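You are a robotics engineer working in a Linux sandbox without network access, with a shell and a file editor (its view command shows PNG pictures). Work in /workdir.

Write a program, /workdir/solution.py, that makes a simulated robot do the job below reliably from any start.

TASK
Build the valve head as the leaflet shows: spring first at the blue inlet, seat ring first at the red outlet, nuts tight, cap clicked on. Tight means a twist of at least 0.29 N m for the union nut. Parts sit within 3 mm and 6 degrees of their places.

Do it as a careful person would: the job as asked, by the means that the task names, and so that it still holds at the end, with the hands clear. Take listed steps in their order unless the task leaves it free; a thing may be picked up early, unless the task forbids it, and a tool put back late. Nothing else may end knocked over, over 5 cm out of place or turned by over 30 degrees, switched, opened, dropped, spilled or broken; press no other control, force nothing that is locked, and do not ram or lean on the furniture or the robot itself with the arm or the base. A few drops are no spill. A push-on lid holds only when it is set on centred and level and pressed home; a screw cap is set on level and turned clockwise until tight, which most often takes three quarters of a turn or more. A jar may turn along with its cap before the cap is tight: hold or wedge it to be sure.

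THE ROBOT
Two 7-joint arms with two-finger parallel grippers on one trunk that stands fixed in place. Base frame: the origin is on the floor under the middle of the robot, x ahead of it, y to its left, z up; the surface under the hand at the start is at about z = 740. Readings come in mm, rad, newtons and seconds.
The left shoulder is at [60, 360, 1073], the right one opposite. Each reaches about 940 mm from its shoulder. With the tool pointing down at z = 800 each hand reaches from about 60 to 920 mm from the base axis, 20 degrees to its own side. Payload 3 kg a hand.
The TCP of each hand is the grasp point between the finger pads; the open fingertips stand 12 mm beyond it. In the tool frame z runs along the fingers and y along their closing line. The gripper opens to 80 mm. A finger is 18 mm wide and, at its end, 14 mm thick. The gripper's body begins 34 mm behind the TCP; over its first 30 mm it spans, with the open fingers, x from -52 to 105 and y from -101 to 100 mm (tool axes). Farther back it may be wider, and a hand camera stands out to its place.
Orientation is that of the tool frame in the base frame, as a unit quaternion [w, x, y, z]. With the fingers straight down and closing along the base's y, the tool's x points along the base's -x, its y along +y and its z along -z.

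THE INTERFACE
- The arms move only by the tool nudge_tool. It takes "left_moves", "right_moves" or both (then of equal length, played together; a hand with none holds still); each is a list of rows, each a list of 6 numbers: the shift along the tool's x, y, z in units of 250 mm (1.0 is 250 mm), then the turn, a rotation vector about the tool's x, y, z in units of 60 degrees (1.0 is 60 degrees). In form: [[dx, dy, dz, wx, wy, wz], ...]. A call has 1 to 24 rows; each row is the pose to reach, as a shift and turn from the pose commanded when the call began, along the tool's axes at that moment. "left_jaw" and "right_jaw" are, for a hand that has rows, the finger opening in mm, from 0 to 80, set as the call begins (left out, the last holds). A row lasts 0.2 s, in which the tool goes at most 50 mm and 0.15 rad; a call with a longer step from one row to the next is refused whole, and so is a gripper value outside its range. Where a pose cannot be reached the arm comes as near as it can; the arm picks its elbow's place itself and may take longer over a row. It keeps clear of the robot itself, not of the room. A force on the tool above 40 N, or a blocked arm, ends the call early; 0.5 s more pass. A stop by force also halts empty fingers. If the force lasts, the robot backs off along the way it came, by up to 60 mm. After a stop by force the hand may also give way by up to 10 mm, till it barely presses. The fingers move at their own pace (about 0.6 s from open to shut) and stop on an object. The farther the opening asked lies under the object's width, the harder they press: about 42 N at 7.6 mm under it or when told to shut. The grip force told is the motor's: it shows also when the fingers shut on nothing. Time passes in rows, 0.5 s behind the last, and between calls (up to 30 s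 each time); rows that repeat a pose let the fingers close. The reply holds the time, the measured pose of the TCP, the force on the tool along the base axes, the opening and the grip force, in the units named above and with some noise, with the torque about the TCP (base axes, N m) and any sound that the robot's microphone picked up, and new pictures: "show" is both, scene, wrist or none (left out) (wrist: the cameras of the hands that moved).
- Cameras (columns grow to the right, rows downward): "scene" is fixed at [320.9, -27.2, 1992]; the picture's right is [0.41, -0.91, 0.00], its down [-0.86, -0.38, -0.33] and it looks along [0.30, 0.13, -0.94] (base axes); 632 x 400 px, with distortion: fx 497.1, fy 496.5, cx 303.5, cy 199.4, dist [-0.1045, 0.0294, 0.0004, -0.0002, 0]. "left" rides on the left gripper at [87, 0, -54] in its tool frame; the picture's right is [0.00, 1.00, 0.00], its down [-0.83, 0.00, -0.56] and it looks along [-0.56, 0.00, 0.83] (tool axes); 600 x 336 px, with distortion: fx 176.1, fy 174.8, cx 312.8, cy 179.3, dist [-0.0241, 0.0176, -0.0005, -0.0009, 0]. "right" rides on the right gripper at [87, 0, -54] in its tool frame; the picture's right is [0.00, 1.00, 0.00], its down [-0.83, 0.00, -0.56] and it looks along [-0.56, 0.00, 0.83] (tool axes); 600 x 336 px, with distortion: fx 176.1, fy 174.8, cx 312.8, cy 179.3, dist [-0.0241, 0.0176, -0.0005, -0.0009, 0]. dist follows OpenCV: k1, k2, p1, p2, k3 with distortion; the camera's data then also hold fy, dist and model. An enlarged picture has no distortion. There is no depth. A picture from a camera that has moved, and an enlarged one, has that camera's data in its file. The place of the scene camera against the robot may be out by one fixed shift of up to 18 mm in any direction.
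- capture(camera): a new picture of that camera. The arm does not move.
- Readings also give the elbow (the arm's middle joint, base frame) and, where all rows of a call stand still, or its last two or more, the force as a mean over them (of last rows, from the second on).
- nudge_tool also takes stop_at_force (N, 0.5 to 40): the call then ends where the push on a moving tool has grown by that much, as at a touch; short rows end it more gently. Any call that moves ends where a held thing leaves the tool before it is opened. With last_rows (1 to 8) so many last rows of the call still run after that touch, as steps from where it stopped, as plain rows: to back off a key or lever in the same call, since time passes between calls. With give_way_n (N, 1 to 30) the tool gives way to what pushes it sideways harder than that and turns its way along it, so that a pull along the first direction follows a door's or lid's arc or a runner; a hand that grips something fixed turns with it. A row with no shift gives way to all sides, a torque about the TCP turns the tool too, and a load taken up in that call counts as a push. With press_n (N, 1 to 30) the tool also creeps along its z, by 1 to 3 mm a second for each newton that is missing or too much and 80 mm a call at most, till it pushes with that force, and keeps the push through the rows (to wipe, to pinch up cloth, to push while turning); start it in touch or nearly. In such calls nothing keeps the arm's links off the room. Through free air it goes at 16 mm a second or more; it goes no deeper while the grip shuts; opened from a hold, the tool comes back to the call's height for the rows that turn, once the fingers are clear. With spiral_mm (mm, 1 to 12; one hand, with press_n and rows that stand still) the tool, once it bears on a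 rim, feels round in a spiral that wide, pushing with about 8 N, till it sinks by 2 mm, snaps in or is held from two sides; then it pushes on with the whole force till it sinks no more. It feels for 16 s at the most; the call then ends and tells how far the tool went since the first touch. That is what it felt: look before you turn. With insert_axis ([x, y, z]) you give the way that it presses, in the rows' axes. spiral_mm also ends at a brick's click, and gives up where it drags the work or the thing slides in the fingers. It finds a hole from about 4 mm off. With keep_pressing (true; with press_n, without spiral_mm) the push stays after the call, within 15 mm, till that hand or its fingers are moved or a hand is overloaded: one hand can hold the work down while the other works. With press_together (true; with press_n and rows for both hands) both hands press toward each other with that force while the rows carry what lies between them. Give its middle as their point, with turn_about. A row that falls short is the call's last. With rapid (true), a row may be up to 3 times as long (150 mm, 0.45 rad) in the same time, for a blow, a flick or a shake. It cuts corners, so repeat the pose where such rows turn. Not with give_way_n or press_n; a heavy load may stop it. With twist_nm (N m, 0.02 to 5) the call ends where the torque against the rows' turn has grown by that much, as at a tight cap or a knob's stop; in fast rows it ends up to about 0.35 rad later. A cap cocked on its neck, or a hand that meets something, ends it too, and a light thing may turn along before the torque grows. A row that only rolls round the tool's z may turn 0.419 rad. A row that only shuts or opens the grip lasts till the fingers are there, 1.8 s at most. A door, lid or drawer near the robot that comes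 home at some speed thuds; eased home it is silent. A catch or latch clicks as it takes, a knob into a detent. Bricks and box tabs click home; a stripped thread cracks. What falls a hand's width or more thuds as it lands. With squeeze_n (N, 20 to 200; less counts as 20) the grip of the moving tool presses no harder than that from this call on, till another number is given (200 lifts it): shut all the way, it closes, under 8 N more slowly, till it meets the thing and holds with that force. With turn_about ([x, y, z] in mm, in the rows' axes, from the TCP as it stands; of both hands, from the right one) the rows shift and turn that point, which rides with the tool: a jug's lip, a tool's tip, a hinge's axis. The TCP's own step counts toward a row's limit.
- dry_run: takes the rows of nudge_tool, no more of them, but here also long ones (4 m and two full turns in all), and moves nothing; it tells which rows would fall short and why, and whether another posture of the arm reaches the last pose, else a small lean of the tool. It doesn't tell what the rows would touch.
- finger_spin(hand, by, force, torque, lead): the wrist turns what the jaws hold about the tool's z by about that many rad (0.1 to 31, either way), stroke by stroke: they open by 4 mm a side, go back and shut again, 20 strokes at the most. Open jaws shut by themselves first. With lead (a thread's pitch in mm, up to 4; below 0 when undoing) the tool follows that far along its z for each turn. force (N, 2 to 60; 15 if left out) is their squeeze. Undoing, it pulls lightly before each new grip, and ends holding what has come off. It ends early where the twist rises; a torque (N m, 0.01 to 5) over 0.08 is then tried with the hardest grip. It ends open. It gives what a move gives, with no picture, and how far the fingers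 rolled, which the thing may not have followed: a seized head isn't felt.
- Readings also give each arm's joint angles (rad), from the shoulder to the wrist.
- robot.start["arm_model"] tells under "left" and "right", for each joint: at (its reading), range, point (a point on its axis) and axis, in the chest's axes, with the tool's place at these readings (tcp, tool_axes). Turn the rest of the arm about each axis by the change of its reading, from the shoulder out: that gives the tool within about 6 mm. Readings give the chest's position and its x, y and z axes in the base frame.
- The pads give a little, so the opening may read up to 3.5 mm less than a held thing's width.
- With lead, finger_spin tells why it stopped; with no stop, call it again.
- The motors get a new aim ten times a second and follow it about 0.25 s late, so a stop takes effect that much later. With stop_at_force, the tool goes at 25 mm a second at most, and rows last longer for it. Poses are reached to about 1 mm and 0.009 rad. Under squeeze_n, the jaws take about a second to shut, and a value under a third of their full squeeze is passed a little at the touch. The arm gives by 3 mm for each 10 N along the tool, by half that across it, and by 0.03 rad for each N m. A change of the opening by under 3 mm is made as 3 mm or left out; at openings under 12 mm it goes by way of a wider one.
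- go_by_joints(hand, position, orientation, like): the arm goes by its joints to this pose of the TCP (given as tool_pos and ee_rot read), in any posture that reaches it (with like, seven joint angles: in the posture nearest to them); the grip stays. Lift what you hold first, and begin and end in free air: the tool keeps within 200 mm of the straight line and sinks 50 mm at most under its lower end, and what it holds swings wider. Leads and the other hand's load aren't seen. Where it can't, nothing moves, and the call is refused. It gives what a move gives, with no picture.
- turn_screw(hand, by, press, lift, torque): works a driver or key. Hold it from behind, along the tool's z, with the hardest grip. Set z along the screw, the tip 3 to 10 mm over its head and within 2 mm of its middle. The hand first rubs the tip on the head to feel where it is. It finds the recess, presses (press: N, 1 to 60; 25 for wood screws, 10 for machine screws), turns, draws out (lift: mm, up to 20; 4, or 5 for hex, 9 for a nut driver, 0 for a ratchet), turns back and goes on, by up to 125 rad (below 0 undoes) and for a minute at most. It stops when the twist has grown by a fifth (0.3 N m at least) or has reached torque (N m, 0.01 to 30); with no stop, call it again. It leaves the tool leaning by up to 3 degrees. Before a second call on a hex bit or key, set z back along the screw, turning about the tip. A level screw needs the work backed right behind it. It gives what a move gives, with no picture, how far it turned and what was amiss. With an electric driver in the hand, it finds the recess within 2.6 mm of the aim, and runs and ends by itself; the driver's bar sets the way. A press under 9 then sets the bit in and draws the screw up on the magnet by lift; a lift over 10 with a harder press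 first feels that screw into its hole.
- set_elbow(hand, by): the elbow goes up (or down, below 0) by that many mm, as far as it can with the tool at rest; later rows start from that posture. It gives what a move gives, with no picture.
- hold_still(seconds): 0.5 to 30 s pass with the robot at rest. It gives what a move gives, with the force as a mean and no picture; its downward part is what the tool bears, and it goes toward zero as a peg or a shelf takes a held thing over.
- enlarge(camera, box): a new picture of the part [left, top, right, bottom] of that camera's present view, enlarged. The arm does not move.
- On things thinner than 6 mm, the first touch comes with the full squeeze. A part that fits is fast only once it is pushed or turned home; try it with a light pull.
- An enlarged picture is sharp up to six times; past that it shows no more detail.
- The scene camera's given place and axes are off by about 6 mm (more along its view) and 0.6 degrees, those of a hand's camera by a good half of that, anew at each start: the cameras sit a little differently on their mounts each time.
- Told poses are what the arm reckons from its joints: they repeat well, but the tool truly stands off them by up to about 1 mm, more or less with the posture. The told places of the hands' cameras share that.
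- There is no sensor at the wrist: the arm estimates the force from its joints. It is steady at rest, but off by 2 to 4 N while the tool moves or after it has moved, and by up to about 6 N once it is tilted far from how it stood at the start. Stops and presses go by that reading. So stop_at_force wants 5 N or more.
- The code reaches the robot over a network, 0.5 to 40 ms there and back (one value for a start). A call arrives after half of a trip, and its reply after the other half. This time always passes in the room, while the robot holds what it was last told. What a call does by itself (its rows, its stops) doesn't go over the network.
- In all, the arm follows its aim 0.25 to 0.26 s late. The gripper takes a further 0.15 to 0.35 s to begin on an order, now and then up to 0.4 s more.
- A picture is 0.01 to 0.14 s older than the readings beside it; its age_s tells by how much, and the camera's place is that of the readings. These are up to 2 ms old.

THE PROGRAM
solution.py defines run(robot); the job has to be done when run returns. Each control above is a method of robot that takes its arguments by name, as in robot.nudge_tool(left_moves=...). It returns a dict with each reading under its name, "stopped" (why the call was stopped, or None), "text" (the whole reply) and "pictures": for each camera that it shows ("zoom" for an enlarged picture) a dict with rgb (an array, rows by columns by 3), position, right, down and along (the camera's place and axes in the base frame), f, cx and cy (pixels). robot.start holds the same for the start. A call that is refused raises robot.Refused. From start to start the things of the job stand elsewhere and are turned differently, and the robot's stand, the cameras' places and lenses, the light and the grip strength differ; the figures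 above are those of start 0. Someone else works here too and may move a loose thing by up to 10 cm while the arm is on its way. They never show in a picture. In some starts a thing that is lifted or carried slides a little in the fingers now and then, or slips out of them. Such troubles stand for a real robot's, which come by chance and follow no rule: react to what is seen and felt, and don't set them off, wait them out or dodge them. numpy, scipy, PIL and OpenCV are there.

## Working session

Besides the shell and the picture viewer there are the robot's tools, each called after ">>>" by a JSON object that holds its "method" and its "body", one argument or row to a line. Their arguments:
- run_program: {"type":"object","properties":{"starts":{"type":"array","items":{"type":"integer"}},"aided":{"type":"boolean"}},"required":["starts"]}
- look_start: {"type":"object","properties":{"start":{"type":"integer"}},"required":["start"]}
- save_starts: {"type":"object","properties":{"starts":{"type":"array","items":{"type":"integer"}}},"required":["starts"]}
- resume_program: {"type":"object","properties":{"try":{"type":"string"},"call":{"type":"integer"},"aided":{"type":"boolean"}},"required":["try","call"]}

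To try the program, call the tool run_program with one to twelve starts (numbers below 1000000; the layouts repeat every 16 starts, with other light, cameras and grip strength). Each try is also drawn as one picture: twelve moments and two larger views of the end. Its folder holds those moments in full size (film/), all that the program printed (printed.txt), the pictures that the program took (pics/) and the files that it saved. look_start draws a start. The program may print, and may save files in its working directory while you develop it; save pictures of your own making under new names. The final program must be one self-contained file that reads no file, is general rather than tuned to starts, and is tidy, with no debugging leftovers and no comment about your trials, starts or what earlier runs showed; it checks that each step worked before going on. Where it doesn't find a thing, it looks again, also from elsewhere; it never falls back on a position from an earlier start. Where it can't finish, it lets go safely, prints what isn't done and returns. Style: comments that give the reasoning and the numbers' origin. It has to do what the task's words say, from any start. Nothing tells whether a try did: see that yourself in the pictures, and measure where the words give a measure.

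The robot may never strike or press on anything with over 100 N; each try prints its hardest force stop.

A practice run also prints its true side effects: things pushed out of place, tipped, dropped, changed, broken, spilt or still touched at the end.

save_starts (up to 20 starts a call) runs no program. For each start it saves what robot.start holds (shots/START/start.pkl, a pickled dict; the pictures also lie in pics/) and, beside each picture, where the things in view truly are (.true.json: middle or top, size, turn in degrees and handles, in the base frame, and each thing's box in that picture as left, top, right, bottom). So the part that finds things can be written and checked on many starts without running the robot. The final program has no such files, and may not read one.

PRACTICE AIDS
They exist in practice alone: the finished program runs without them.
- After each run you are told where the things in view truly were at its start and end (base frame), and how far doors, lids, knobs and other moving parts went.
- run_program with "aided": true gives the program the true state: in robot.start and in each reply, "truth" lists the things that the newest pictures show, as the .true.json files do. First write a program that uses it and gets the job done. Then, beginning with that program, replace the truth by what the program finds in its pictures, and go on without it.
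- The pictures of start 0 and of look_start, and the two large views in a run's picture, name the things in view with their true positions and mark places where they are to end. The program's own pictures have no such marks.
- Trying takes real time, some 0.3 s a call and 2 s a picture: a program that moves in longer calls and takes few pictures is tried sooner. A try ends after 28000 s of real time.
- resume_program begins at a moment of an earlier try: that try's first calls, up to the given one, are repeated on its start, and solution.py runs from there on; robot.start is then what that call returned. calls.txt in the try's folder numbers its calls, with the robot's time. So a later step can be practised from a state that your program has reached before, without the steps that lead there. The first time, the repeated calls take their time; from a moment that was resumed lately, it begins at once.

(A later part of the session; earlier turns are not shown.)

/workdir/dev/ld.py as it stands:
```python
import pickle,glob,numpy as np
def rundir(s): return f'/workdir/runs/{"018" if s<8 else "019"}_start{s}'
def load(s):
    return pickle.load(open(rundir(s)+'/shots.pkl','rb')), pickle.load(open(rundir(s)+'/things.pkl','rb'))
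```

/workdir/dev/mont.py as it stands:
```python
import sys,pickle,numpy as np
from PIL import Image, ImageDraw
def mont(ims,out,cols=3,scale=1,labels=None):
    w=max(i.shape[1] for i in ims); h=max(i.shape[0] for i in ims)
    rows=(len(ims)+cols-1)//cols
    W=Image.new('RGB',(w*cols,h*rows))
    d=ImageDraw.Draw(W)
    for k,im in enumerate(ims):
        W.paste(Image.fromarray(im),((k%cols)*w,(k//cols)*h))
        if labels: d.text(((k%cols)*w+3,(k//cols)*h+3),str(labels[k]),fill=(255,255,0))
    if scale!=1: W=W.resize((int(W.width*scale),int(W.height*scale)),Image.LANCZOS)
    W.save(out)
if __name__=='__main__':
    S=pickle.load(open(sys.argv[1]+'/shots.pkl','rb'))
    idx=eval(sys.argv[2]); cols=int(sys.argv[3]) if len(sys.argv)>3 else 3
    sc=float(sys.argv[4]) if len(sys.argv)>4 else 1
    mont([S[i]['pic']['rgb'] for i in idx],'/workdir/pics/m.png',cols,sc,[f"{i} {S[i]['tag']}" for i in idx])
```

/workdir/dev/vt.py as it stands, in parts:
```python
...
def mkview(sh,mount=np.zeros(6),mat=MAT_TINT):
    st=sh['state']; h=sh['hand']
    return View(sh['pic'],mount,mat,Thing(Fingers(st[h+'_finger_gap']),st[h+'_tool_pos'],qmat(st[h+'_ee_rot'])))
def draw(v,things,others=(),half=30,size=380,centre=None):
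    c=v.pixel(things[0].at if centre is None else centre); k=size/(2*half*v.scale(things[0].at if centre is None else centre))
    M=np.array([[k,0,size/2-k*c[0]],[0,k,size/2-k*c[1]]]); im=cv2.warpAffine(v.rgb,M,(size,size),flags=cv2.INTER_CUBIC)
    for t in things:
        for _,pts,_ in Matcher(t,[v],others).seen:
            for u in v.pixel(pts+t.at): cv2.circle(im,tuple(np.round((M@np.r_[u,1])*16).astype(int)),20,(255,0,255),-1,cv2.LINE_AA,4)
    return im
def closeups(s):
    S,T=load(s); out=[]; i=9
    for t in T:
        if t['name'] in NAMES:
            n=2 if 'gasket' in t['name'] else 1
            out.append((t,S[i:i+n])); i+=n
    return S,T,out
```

```bash
cd /workdir; sed -n '/^def run/,$p' runs/014_start2/solution.py; cut -c1-260 runs/014_start2/printed.txt | tail -62 | sed 's/the commanded pose now.*//; s/stopped in row/STOP/; s/(left hand): the//'; echo; sed -n '/^def run/,$p' runs/017_start2/solution.py;  cut -c1-200 runs/017_start2/printed.txt
```

```text
def run(robot):
    b=Bot(robot); b.call('hold_still',seconds=0.5); h='left'; a=Arm(b,h)
    def T():
        return b.call('capture',camera='left')['truth']
    def report(tag,p):
        print('##',tag,[(t['name'].split()[-1],*map(int,t['centre']),t['tilt'],t['yaw']) for t in T() if (np.hypot(*(t['centre'][:2]-p[:2]))<30 and t['name'] in('union nut','nozzle cap')) or 'body' in t['name']])
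    nuts=[np.array(t['centre'],float) for t in T() if t['name']=='union nut']
    P=max(nuts,key=lambda p:p[2]); P[2]=800
    R=ori(60)
    a.travel(P+[0,0,90],R,z=900,jaw=66)
    P=fit(V(b.zoom_at(h,P+[0,0,9],36,'nut'),CAL),P,CIR['nut'],2); print(P)
    G=np.r_[P[:2],825]
    a.go(G+[0,0,8],R); a.go(G,R,stop_at_force=8); a.settle(G,R)
    for s in (0.5,2):
        print('TQ',s,[b.call('hold_still',seconds=s)['left_torque'][2] for i in range(8)])
    report('before',P)
    for st in range(5):
        a.go(jaw=0,hold=7,squeeze_n=60,free=False)
        for k in range(8):
            a.go(R=a.cR@rz(np.radians(15)),hold=1,free=False,quiet=True)
            tq=[b.call('hold_still',seconds=0.5)['left_torque'][2] for i in range(4)]
            report(f'q7 {a.rd("joint angles")[6]} {np.mean(tq):.2f} {a.rd("ft_force")}',P)
            if np.mean(tq)>0.35: break
        else:
            a.go(jaw=64,hold=4,free=False); a.go(G,R); a.settle(G,R); continue
        break
    for k in range(12):
        a.go(R=a.cR@rz(np.radians(3)),hold=2,free=False,press_n=25,keep_pressing=True)
        tq=[b.call('hold_still',seconds=0.5)['left_torque'][2] for i in range(4)]
        report(f'P q7 {a.rd("joint angles")[6]} {np.mean(tq):.2f} {a.rd("ft_force")} {a.p}',P)
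mv t=631.4 e [ 0.1 -0.6  0. ] a [-0.1 -0.1 -0.1] z 825.0 gap 63.7 0.0 F [-0.3, 0.1, -0.2] T [0.14, 0.05, -0.14] []
mv t=632.1 e [-0.5  0.7  0.3] a [-0.1 -0.1 -0.1] z 825.3 gap 63.7 0.0 F [-0.3, 0.2, -0.4] T [0.15, 0.0, -0.12] []
mv t=632.8 e [-0.5  0.6  0.3] a [-0.1 -0.1 -0.1] z 825.3 gap 63.7 0.1 F [-0.3, 0.2, -0.4] T [0.14, 0.0, -0.13] []
mv t=633.5 e [0.6 0.4 0.1] a [ 0.  -0.  -0.1] z 825.1 gap 63.7 0.0 F [-0.4, 0.4, -0.6] T [0.14, -0.05, -0.15] []
mv t=634.2 e [ 0.1 -0.5  0.2] a [-0.1 -0.1 -0.1] z 825.2 gap 63.7 0.1 F [-0.3, 0.2, -0.2] T [0.19, -0.01, -0.14] []
mv t=634.9 e [ 0.1 -0.4  0.2] a [ 0.  -0.  -0.1] z 825.2 gap 63.7 0.0 F [-0.3, 0.4, -0.3] T [0.18, 0.0, -0.14] []
mv t=635.6 e [ 0.1 -0.4  0.2] a [-0.1 -0.1 -0.1] z 825.2 gap 63.7 0.0 F [-0.2, 0.3, -0.2] T [0.17, 0.02, -0.15] []
mv t=636.3 e [ 0.1 -0.4  0.2] a [-0.1 -0.1 -0.1] z 825.2 gap 63.7 0.1 F [-0.1, 0.3, -0.3] T [0.18, 0.03, -0.14] []
mv t=638.9 e [-0.1  0.5  0.1] a [ 0.   0.  -0.1] z 825.2 gap 53.1 37.4 F [0.0, 0.4, -0.1] T [0.17, 0.01, -0.1] []
mv t=640.0 e [-0.1  0.5  0. ] a [-0.1 -0.  -0. ] z 825.1 gap 53.1 37.0 F [0.2, -0.6, -2.0] T [0.16, 0.0, -0.07] []
## q7 1.457 -0.07 [0.3, -0.6, -1.9] [('body', 576, 55, 773, 0, -117.0), ('nut', 548, 18, 808, 0, -41.0)]
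mv t=645.1 e [-0.2  0.5 -0.1] a [-0.1  0.1 -0.1] z 825.0 gap 53.1 37.2 F [-0.1, 0.8, -0.3] T [0.06, -0.04, -0.06] []
## q7 1.225 -0.05 [-0.2, 0.5, -0.2] [('body', 576, 55, 773, 0, -117.0), ('nut', 548, 18, 808, 0, -56.0)]
mv t=650.2 e [-0.2  0.5 -0.1] a [-0.1  0.   0.2] z 825.0 gap 53.1 36.8 F [0.5, 0.4, -0.4] T [0.13, 0.05, 0.01] []
## q7 1.011 0.02 [0.1, -0.3, -0.5] [('body', 576, 55, 773, 0, -117.0), ('nut', 548, 18, 808, 0, -71.0)]
mv t=655.4 e [-0.2  0.5 -0.2] a [-0.1  0.   0. ] z 824.9 gap 53.1 37.0 F [0.4, -0.4, 0.1] T [0.17, 0.13, 0.11] []
## q7 0.773 0.06 [1.1, -0.7, -0.2] [('body', 576, 55, 773, 0, -117.0), ('nut', 548, 18, 808, 0, -86.0)]
mv t=660.5 e [-0.3  0.5 -0.3] a [-0.1  0.  -0.1] z 824.8 gap 53.1 37.2 F [0.4, 0.6, -0.3] T [0.1, 0.01, 0.0] []
## q7 0.539 0.00 [-0.1, 1.4, 0.2] [('body', 576, 55, 773, 0, -117.0), ('nut', 548, 18, 808, 0, -101.0)]
mv t=665.6 e [-0.3  0.5 -0.4] a [-0.1  0.   0. ] z 824.7 gap 53.1 36.2 F [-0.2, -0.3, 0.0] T [-0.03, 0.17, 0.01] []
## q7 0.307 0.04 [0.6, 0.0, -0.6] [('body', 576, 55, 773, 0, -117.0), ('nut', 548, 18, 808, 0, -116.0)]
mv t=670.8 e [-0.3  0.5 -0.4] a [-0.1  0.1  0. ] z 824.7 gap 53.1 36.8 F [-0.1, 0.0, -1.2] T [0.24, -0.1, -0.1] []
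## q7 0.073 -0.07 [-0.1, -0.2, -0.6] [('body', 576, 55, 773, 0, -117.0), ('nut', 548, 18, 808, 0, -131.0)]
mv t=675.9 e [-0.2  0.4 -0.6] a [-0.1  0.1  0.2] z 824.5 gap 53.1 36.2 F [-0.8, -0.9, -0.3] T [0.31, -0.13, -0.22] []
## q7 -0.155 -0.16 [-0.3, -1.1, -0.7] [('body', 576, 55, 773, 0, -117.0), ('nut', 548, 18, 808, 0, -146.0)]
mv t=681.6 e [-0.2  0.4 -0.6] a [-0.   0.2 -0.2] z 824.5 gap 64.0 0.1 F [-0.1, -0.8, -0.7] T [0.26, -0.13, -0.16] []
mv t=685.1 e [ 0.1  0.4 -0.3] a [-0.  -0.   0.3] z 824.7 gap 64.0 0.1 F [0.7, -0.8, -0.3] T [0.3, 0.12, -0.04] []
mv t=685.8 e [-0.1  0.  -0.6] a [-0.  -0.   0.1] z 824.4 gap 64.0 0.0 F [0.7, -1.2, -0.6] T [0.33, 0.13, -0.02] []
mv t=686.5 e [-0.1  0.  -0.5] a [-0.  -0.   0.1] z 824.5 gap 64.0 0.0 F [0.8, -1.2, -0.7] T [0.34, 0.14, -0.02] []
mv t=689.1 e [-0.2  0.1 -0.4] a [-0.  -0.   0.1] z 824.5 gap 52.8 37.7 F [0.7, -1.1, -0.6] T [0.32, 0.14, -0.02] []
mv t=690.2 e [-0.3  0.1 -0.5] a [ 0.   0.  -0.3] z 824.4 gap 52.8 37.5 F [0.4, 0.6, -0.4] T [0.16, -0.03, -0.18] []
## q7 1.466 -0.17 [0.4, 0.4, -0.6] [('body', 576, 55, 773, 0, -117.0), ('nut', 548, 18, 808, 0, -161.0)]
mv t=696.1 e [-0.3  0.2 -0.6] a [ 0.  0. -0.] z 824.3 gap 52.8 37.0 F [-0.7, 0.6, 1.0] T [0.09, -0.11, -0.06] []
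## q7 1.236 -0.02 [-0.7, 0.4, 0.9] [('body', 576, 55, 773, 0, -117.0), ('nut', 548, 18, 807, 0, -176.0)]
mv t=701.2 e [-0.3  0.3 -0.6] a [-0.  -0.   0.3] z 824.3 gap 52.8 36.9 F [-1.7, 2.7, -0.4] T [-0.07, 0.15, 0.22] []
## q7 1.005 0.16 [-1.6, 2.3, -0.5] [('body', 576, 55, 773, 0, -117.0), ('nut', 548, 18, 807, 0, 169.0)]
mv t=706.3 e [ 0.3  0.3 -0.5] a [-0.   0.1  0.8] z 824.4 gap 53.1 36.6 F [0.2, 2.0, -0.7] T [0.07, 0.08, 0.63] []
## q7 0.773 0.43 [0.1, 1.9, -0.7] [('body', 578, 54, 773, 0, -120.0), ('nut', 549, 18, 807, 0, 156.0)]
mv t=711.5 e [ 1.   0.1 -0.6] a [-0.1 -0.3  0.4] z 824.2 gap 53.1 36.6 F [-7.8, 7.8, 24.2] T [0.32, 0.14, 0.51] []
## P q7 0.73 0.43 [-8.3, 8.3, 26.2] [549.6  17.  824.2] [('body', 578, 54, 773, 0, -120.0), ('nut', 549, 17, 807, 0, 156.0)]
mv t=716.6 e [ 1.1 -0.1 -0.1] a [0.1 0.1 0.4] z 824.1 gap 53.1 37.0 F [-6.4, 7.5, 25.7] T [0.28, 0.13, 0.61] []
## P q7 0.684 0.44 [-5.9, 7.5, 25.7] [550.8  16.8 824. ] [('body', 578, 54, 773, 0, -120.0), ('nut', 549, 17, 807, 0, 155.0)]
mv t=721.7 e [ 1.  -0.4 -0.1] a [-0.  -0.2 -0.3] z 824.0 gap 52.8 36.7 F [-2.7, 6.4, 24.1] T [0.21, 0.21, 0.35] []
## P q7 0.637 0.26 [-2.6, 6.4, 24.2] [551.7  16.4 824. ] [('body', 578, 54, 773, 0, -120.0), ('nut', 549, 17, 807, 0, 155.0)]
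mv t=726.9 e [ 0.9 -0.3  0.1] a [-0.1 -0.2  0. ] z 824.1 gap 52.5 35.6 F [-1.9, 5.6, 24.9] T [0.27, 0.16, 0.32] []
## P q7 0.59 0.21 [-1.5, 4.6, 24.9] [552.6  16.1 824.1] [('body', 578, 54, 773, 0, -120.0), ('nut', 549, 17, 807, 0, 155.0)]
mv t=732.0 e [ 0.4 -0.3  0. ] a [-0.1  0.   0.5] z 824.1 gap 52.5 35.8 F [-1.8, 4.5, 24.6] T [0.22, 0.26, 0.66] []
## P q7 0.545 -0.25 [-2.4, 5.3, 25.4] [553.   15.8 824.1] [('body', 578, 54, 773, 0, -120.0), ('nut', 549, 17, 807, 0, 155.0)]
mv t=737.1 e [ 0.1 -0.2  0. ] a [-0.  -0.1  0.8] z 824.1 gap 52.5 34.8 F [0.4, 3.8, 23.6] T [0.15, 0.21, 0.69] []
## P q7 0.51 0.51 [0.3, 5.4, 25.6] [553.2  15.6 824.1] [('body', 578, 54, 773, 0, -120.0), ('nut', 549, 17, 807, 0, 153.0)]
mv t=742.3 e [ 0.5 -0.4  0.1] a [-0.   0.  -0.1] z 824.2 gap 52.5 35.8 F [1.2, 4.3, 23.3] T [0.67, -0.24, 1.16] []
## P q7 0.461 0.61 [0.4, 4.8, 26.0] [553.7  15.1 824.1] [('body', 578, 53, 773, 0, -120.0), ('nut', 549, 17, 807, 0, 151.0)]
mv t=747.4 e [ 0.5 -0.5 -0.2] a [-0.  -0.1 -0. ] z 824.0 gap 52.8 36.2 F [3.2, 0.5, 22.5] T [0.31, -0.02, 1.13] []
## P q7 0.417 0.31 [0.7, 2.7, 27.4] [554.1  14.6 823.9] [('body', 578, 53, 773, 0, -120.0), ('nut', 549, 17, 807, 0, 150.0)]
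mv t=752.5 e [ 1.  -0.8  0.2] a [ 0.   0.1 -0. ] z 824.2 gap 52.8 37.3 F [4.6, 0.8, 24.6] T [-0.5, 0.54, 0.6] []
## P q7 0.367 0.84 [5.2, -0.4, 23.8] [555.1  13.9 824.1] [('body', 578, 53, 773, 0, -120.0), ('nut', 549, 17, 807, 0, 150.0)]
mv t=757.6 e [ 0.4 -0.8  0. ] a [-0.   0.   0.2] z 824.2 gap 53.1 37.4 F [7.4, -2.2, 23.5] T [0.22, -0.01, 1.11] []
## P q7 0.321 0.58 [6.9, -1.9, 23.3] [555.   13.2 824.1] [('body', 578, 53, 773, 0, -121.0), ('nut', 548, 17, 807, 0, 149.0)]
mv t=762.8 e [ 0.2 -1.  -0.1] a [-0.1 -0.3 -0.3] z 824.1 gap 53.1 37.1 F [8.2, -2.3, 24.0] T [0.09, 0.15, 0.73] []
## P q7 0.271 0.17 [7.9, -1.7, 25.7] [555.7  11.9 824. ] [('body', 577, 53, 773, 0, -121.0), ('nut', 548, 17, 807, 0, 148.0)]
mv t=767.9 e [ 0.3 -1.   0.1] a [ 0.   0.1 -0.3] z 824.2 gap 52.5 35.6 F [9.3, -7.4, 22.4] T [0.18, -0.01, 0.73] []
## P q7 0.223 0.40 [8.5, -6.9, 22.9] [555.6  11.  823.9] [('body', 577, 53, 773, 0, -121.0), ('nut', 547, 18, 807, 0, 148.0)]

def run(robot):
    b=Bot(robot); b.call('hold_still',seconds=0.5); h='left'; a=Arm(b,h)
    def T():
        return b.call('capture',camera='left')['truth']
    def report(tag):
        print('##',tag,[(t['name'].split()[-1],*map(int,t['centre']),t['tilt'],t['yaw']) for t in T() if t['name'] in('nozzle cap',)])
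    N=np.array([547,17.3,864+12.]); R=ori(-26)
    a.travel(N+[0,0,10],R,z=910,jaw=0)
    a.go(N+[0,0,-10],R,step=1.5,stop_at_force=5,free=False); report('touch')
    for k in range(12):
        r=a.go(a.cp+[0,0,-1.3],hold=2,free=False)
        if a.rd('ft_force')[2]>26: break
    print([k for k in r if not k.startswith(('left','right'))])
    a.go([a.cp[0],a.cp[1],890]); report('end')
    a.go(jaw=34,hold=3); a.go([N[0],N[1],858],R); a.go(jaw=0,hold=6,squeeze_n=20,free=False)
    for k in range(3):
        a.go(a.cp+[0,0,1],hold=2,free=False)
    report('pull'); a.go(jaw=34,hold=3); a.go([a.cp[0],a.cp[1],900]); report('end')
mv t=853.8 e [ 0.2 -0.5 -0.4] a [0. 0. 0.] z 909.6 gap 40.3 0.0 F [-2.2, 0.7, -0.4] T [0.08, -0.27, -0.06] []
mv t=855.1 e [-0.2 -0.4  0.3] a [ 0.2  0.1 -0.3] z 910.3 gap 25.3 0.0 F [0.9, 0.2, -1.4] T [0.06, -0.03, 0.05] []
mv t=856.0 e [ 0.6 -0.3  0.1] a [ 0.2 -0.2 -0.2] z 886.1 gap 4.8 0.0 F [0.7, 1.2, 0.0] T [0.08, 0.04, 0.03] []
mv t=858.6 e [ 0.1 -0.9  9.7] a [ 0.2 -0.1 -0.2] z 875.7 gap 0.0 16.5 F [0.4, -0.3, 0.4] T [0.27, 0.09, 0.09] ["stopped in row 11 (left hand): the force on the tool changed by as much as was asked; th
## touch [('cap', 547, 18, 854, 0, -95.0)]
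mv t=859.7 e [0.1 0.  1.2] a [-0.  -0.1 -0. ] z 875.6 gap 0.0 16.4 F [0.5, -0.3, 2.4] T [0.29, 0.09, 0.08] []
mv t=860.9 e [0.4 0.1 2.4] a [-0.1 -0.1 -0. ] z 875.5 gap 0.0 16.7 F [-1.2, -0.6, 6.1] T [0.27, 0.14, 0.08] []
mv t=862.0 e [0.4 0.  3.6] a [-0.  -0.1 -0. ] z 875.4 gap 0.0 16.1 F [-1.6, 1.2, 8.7] T [0.3, 0.15, 0.08] []
mv t=863.1 e [ 0.  -0.1  3.9] a [0. 0. 0.] z 874.4 gap 0.0 16.8 F [-3.0, 2.0, 9.4] T [0.32, 0.15, 0.07] ['heard: snap']
mv t=864.2 e [ 0.  -0.1  5.2] a [-0.  -0.1 -0. ] z 874.4 gap 0.0 16.5 F [-2.7, 2.4, 11.3] T [0.3, 0.17, 0.07] []
mv t=865.3 e [ 0.  -0.1  6.5] a [-0.  -0.1 -0. ] z 874.4 gap 0.0 16.6 F [-4.2, 3.4, 15.4] T [0.32, 0.18, 0.07] []
mv t=866.4 e [ 0.  -0.2  7.8] a [-0.  -0.1 -0. ] z 874.4 gap 0.0 16.7 F [-4.8, 3.7, 17.5] T [0.35, 0.2, 0.06] []
mv t=867.5 e [ 0.1 -0.2  9.1] a [-0.  -0.1 -0. ] z 874.4 gap 0.0 16.1 F [-5.5, 4.2, 19.6] T [0.36, 0.21, 0.06] []
mv t=868.6 e [ 0.1 -0.2 10.4] a [-0.  -0.1 -0. ] z 874.4 gap 0.0 16.6 F [-6.2, 4.7, 21.7] T [0.38, 0.24, 0.08] []
mv t=869.8 e [ 0.2 -0.2 11.6] a [-0.2 -0.2 -0. ] z 874.3 gap 0.0 16.0 F [-8.0, 4.0, 25.7] T [0.38, 0.27, 0.09] []
mv t=870.9 e [ 0.2 -0.3 12.9] a [-0.1 -0.2 -0. ] z 874.3 gap 0.0 16.6 F [-8.3, 6.4, 28.1] T [0.39, 0.27, 0.08] []
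['stopped', 'text', 'clock', 'chest position', 'chest axes', 'stops so far', 'truth', 'pictures']
mv t=871.7 e [ 0.5  0.7 -1. ] a [0. 0. 0.] z 889.0 gap 0.0 16.1 F [0.4, 0.4, -0.7] T [0.16, -0.02, -0.11] []
## end [('cap', 547, 18, 853, 0, -95.0)]
mv t=873.9 e [ 0.5  0.4 -0.7] a [-0.6  0.1 -0. ] z 889.0 gap 33.9 0.0 F [0.4, 0.7, -0.8] T [0.14, 0.08, -0.12] []
mv t=874.6 e [-0.3 -0.3  0.7] a [-0.4 -0.   0.3] z 858.7 gap 33.9 0.1 F [-0.2, 1.2, 0.1] T [-0.11, 0.03, -0.01] []
mv t=877.3 e [-0.   0.3  0.3] a [0.  0.1 0.2] z 858.5 gap 18.2 18.4 F [-0.2, 0.7, 0.0] T [-0.16, 0.05, -0.03] []
mv t=878.4 e [-0.   0.3 -0.7] a [0.  0.1 0.2] z 858.5 gap 18.2 17.9 F [0.1, 0.6, -2.7] T [-0.15, 0.04, -0.02] []
mv t=879.5 e [-0.   0.3 -1.7] a [0.  0.1 0.2] z 858.5 gap 18.2 18.0 F [0.2, 0.4, -5.7] T [-0.15, 0.04, -0.02] []
mv t=880.6 e [-0.   0.3 -2.7] a [0.  0.1 0.2] z 858.5 gap 18.2 17.9 F [0.3, 0.4, -9.0] T [-0.17, 0.05, -0.01] []
## pull [('cap', 547, 18, 853, 0, -95.0)]
mv t=883.2 e [-0.   0.3 -2.7] a [0.  0.1 0.2] z 858.5 gap 34.2 0.0 F [-0.3, 1.0, 0.0] T [-0.12, 0.07, -0.05] []
mv t=883.9 e [0.2 0.6 0.5] a [-0.1  0.1  0.2] z 900.5 gap 34.2 0.1 F [0.5, 0.5, -1.1] T [0.24, -0.02, 0.12] []
## end [('cap', 547, 18, 853, 0, -95.0)]
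```

```bash
cd /workdir/dev; python - <<'E'
from vt import *
ims=[];lab=[]
for s in (0,1,2,4,5,8,11,14,15,13):
    S,T,C=closeups(s)
    for t,sh in C:
        if 'gasket' in t['name']:
            v=mkview(sh[0]); ims.append(draw(v,[],half=42,size=360,centre=np.array(t['centre']))); lab.append(f"{s} {t['centre']} {t['tilt']}")
mont(ims,'/workdir/pics/m.png',5,1,lab)
E
```

```text
(no output)
```

View /workdir/pics/m.png

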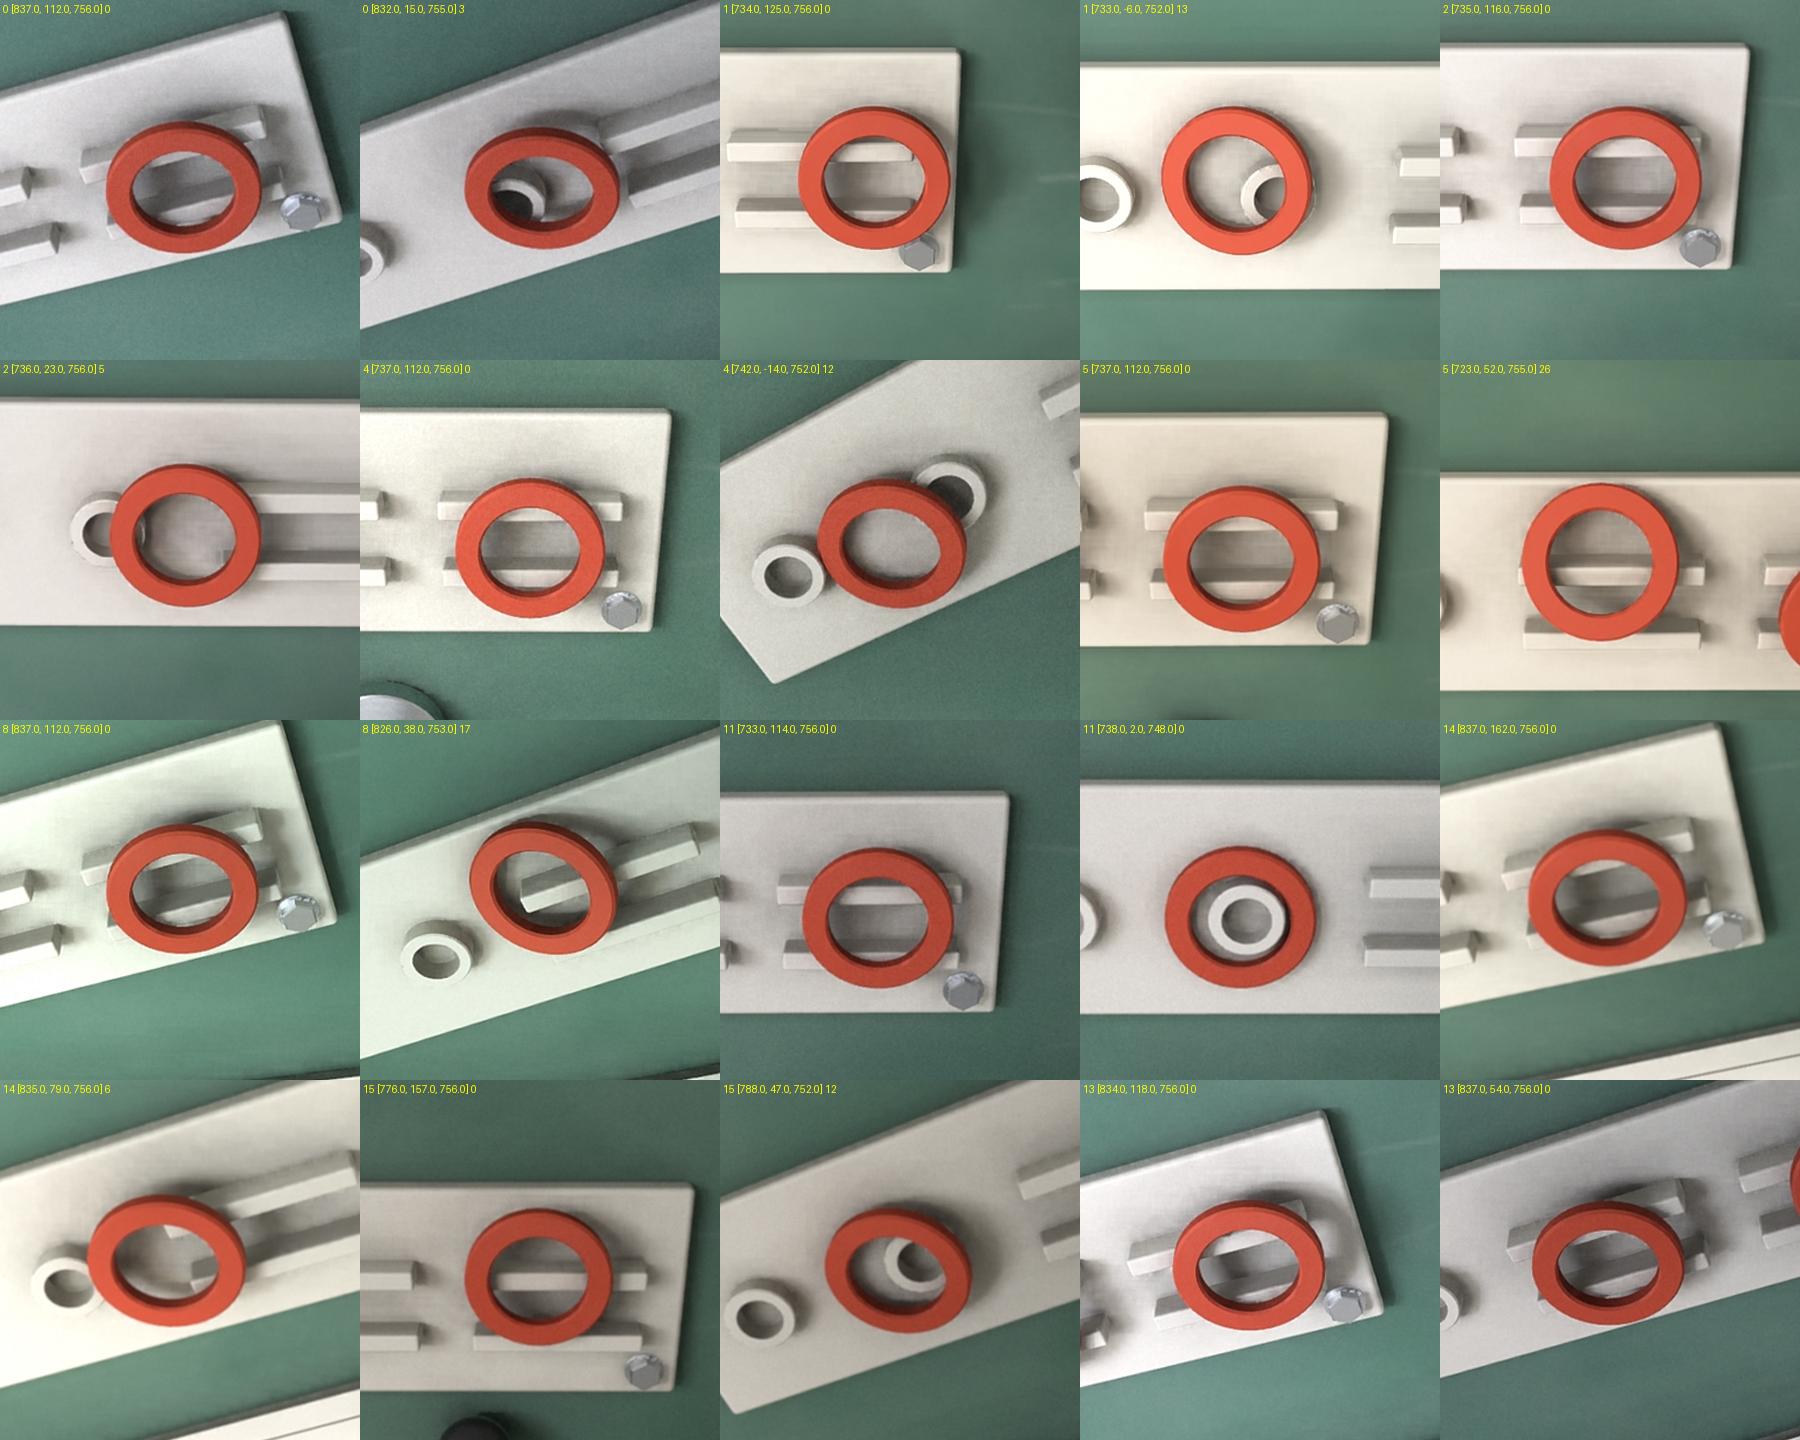

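```bash
cd /workdir; cat runs/*/printed.txt | grep -o "stopped in.*" | sed 's/row [0-9]*/row N/' | cut -c1-420 | sort | uniq -c | sort -rn | head -12; cat runs/*/printed.txt | grep -o "heard[^']*" | sort | uniq -c; cat runs/*/printed.txt | grep -io "[^']*short[^']*" | cut -c1-300 | sort | uniq -c | head; head -c 1500 runs/018_start0/calls.txt
```

```text
      7 stopped in row N (left hand): the force on the tool changed by as much as was asked; the commanded pose now lies on the row's line, as far along as the tool got"]
      4 stopped in row N (left hand): the force on the tool changed by as much as was asked; the commanded pose now lies on the row's line, as far along as the tool got
      2 stopped in row N (left hand): the held thing left the tool; the commanded pose is now the measured one
      1 stopped in row N (left hand): the torque grew by the amount asked; the commanded pose is now the measured one']
      1 stopped in row N (left hand): the force on the tool passed its limit at 50 N (the readings are from after the stop); the commanded pose is now the measured one
      1 stopped in row N (left hand): the force on the tool passed its limit at 49 N (the readings are from after the stop); the commanded pose is now the measured one
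      1 stopped in row N (left hand): the force on the tool passed its limit at 44 N (the readings are from after the stop); the commanded pose is now the measured one
      1 stopped in row N (left hand): the force on the tool passed its limit at 42 N (the readings are from after the stop); the commanded pose is now the measured one
      1 stopped in row N (left hand): the force on the tool passed its limit at 40 N (the readings are from after the stop); the commanded pose is now the measured one']
      1 heard: snap
1 2.7 s nudge_tool
2 4.0 s nudge_tool
3 4.1 s enlarge
4 5.8 s nudge_tool
5 5.8 s enlarge
6 7.3 s nudge_tool
7 7.3 s enlarge
8 8.7 s nudge_tool
9 8.7 s enlarge
10 10.2 s nudge_tool
11 10.2 s enlarge
12 11.9 s nudge_tool
13 11.9 s enlarge
14 13.2 s nudge_tool
15 13.3 s enlarge
16 15.0 s nudge_tool
17 15.0 s enlarge
18 16.5 s nudge_tool
19 16.5 s enlarge
20 17.2 s nudge_tool
21 19.9 s nudge_tool
22 19.9 s enlarge
23 21.4 s nudge_tool
24 22.9 s nudge_tool
25 22.9 s enlarge
26 23.6 s nudge_tool
27 24.7 s nudge_tool
28 24.8 s enlarge
29 25.5 s nudge_tool
30 27.2 s nudge_tool
31 27.2 s enlarge
32 29.2 s nudge_tool
33 29.2 s enlarge
34 29.9 s nudge_tool
35 31.6 s nudge_tool
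36 31.6 s enlarge
37 32.3 s nudge_tool
38 33.2 s nudge_tool
39 33.2 s enlarge
40 33.9 s nudge_tool
41 35.4 s nudge_tool
42 35.5 s enlarge
43 36.2 s nudge_tool
44 38.2 s nudge_tool
45 38.2 s enlarge
46 40.3 s nudge_tool
47 40.3 s enlarge
48 41.0 s nudge_tool
49 42.3 s nudge_tool
50 42.4 s enlarge
51 43.1 s nudge_tool
52 44.0 s nudge_tool
53 44.0 s enlarge
54 44.7 s nudge_tool
55 46.6 s nudge_tool
56 46.6 s enlarge
57 47.3 s nudge_tool
58 49.3 s nudge_tool
59 49.3 s enlarge
60 50.0 s nudge_tool
61 51.3 s nudge_tool
62 51.3 s enlarge
63 54.2 s nudge_tool
64 54.2 s enlarge
```

```bash
cd /workdir; python dev/mont.py runs/019_start10 "[3,4,5,6,7,8]" 3 1; cp pics/m.png pics/m1.png; python - <<'E'
import sys; sys.path.insert(0,'dev')
from ld import *
for s in (10,11,14):
    S,T=load(s)
    print(s,[(t['name'],t['centre'],t['size']) for t in T if t['centre'][1]<-100 or 'leaflet' in t['name']])
E
```

```text
10 [('valve ball', [828.0, -186.0, 751.0], [22.0, 22.0, 22.0]), ('coil nut', [617.0, -207.0, 746.0], [24.0, 24.0, 13.0]), ('coil nut', [692.0, -207.0, 746.0], [24.0, 24.0, 13.0]), ('valve head leaflet', [990.0, 151.0, 873.0], [420.0, 193.0, 265.0]), ('coil nut', [767.0, -207.0, 746.0], [24.0, 24.0, 13.0])]
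11 [('valve ball', [756.0, -154.0, 751.0], [22.0, 22.0, 22.0]), ('blue valve', [692.0, -367.0, 773.0], [32.0, 56.0, 67.0]), ('coil nut', [567.0, -207.0, 746.0], [24.0, 24.0, 13.0]), ('coil nut', [642.0, -207.0, 746.0], [24.0, 24.0, 13.0]), ('valve head leaflet', [935.0, 58.0, 873.0], [420.0, 193.0, 265.0]), ('coil nut', [717.0, -207.0, 746.0], [24.0, 24.0, 13.0])]
14 [('coil nut', [667.0, -157.0, 746.0], [24.0, 24.0, 13.0]), ('coil nut', [742.0, -157.0, 746.0], [24.0, 24.0, 13.0]), ('valve head leaflet', [996.0, 102.0, 873.0], [420.0, 193.0, 265.0])]
```

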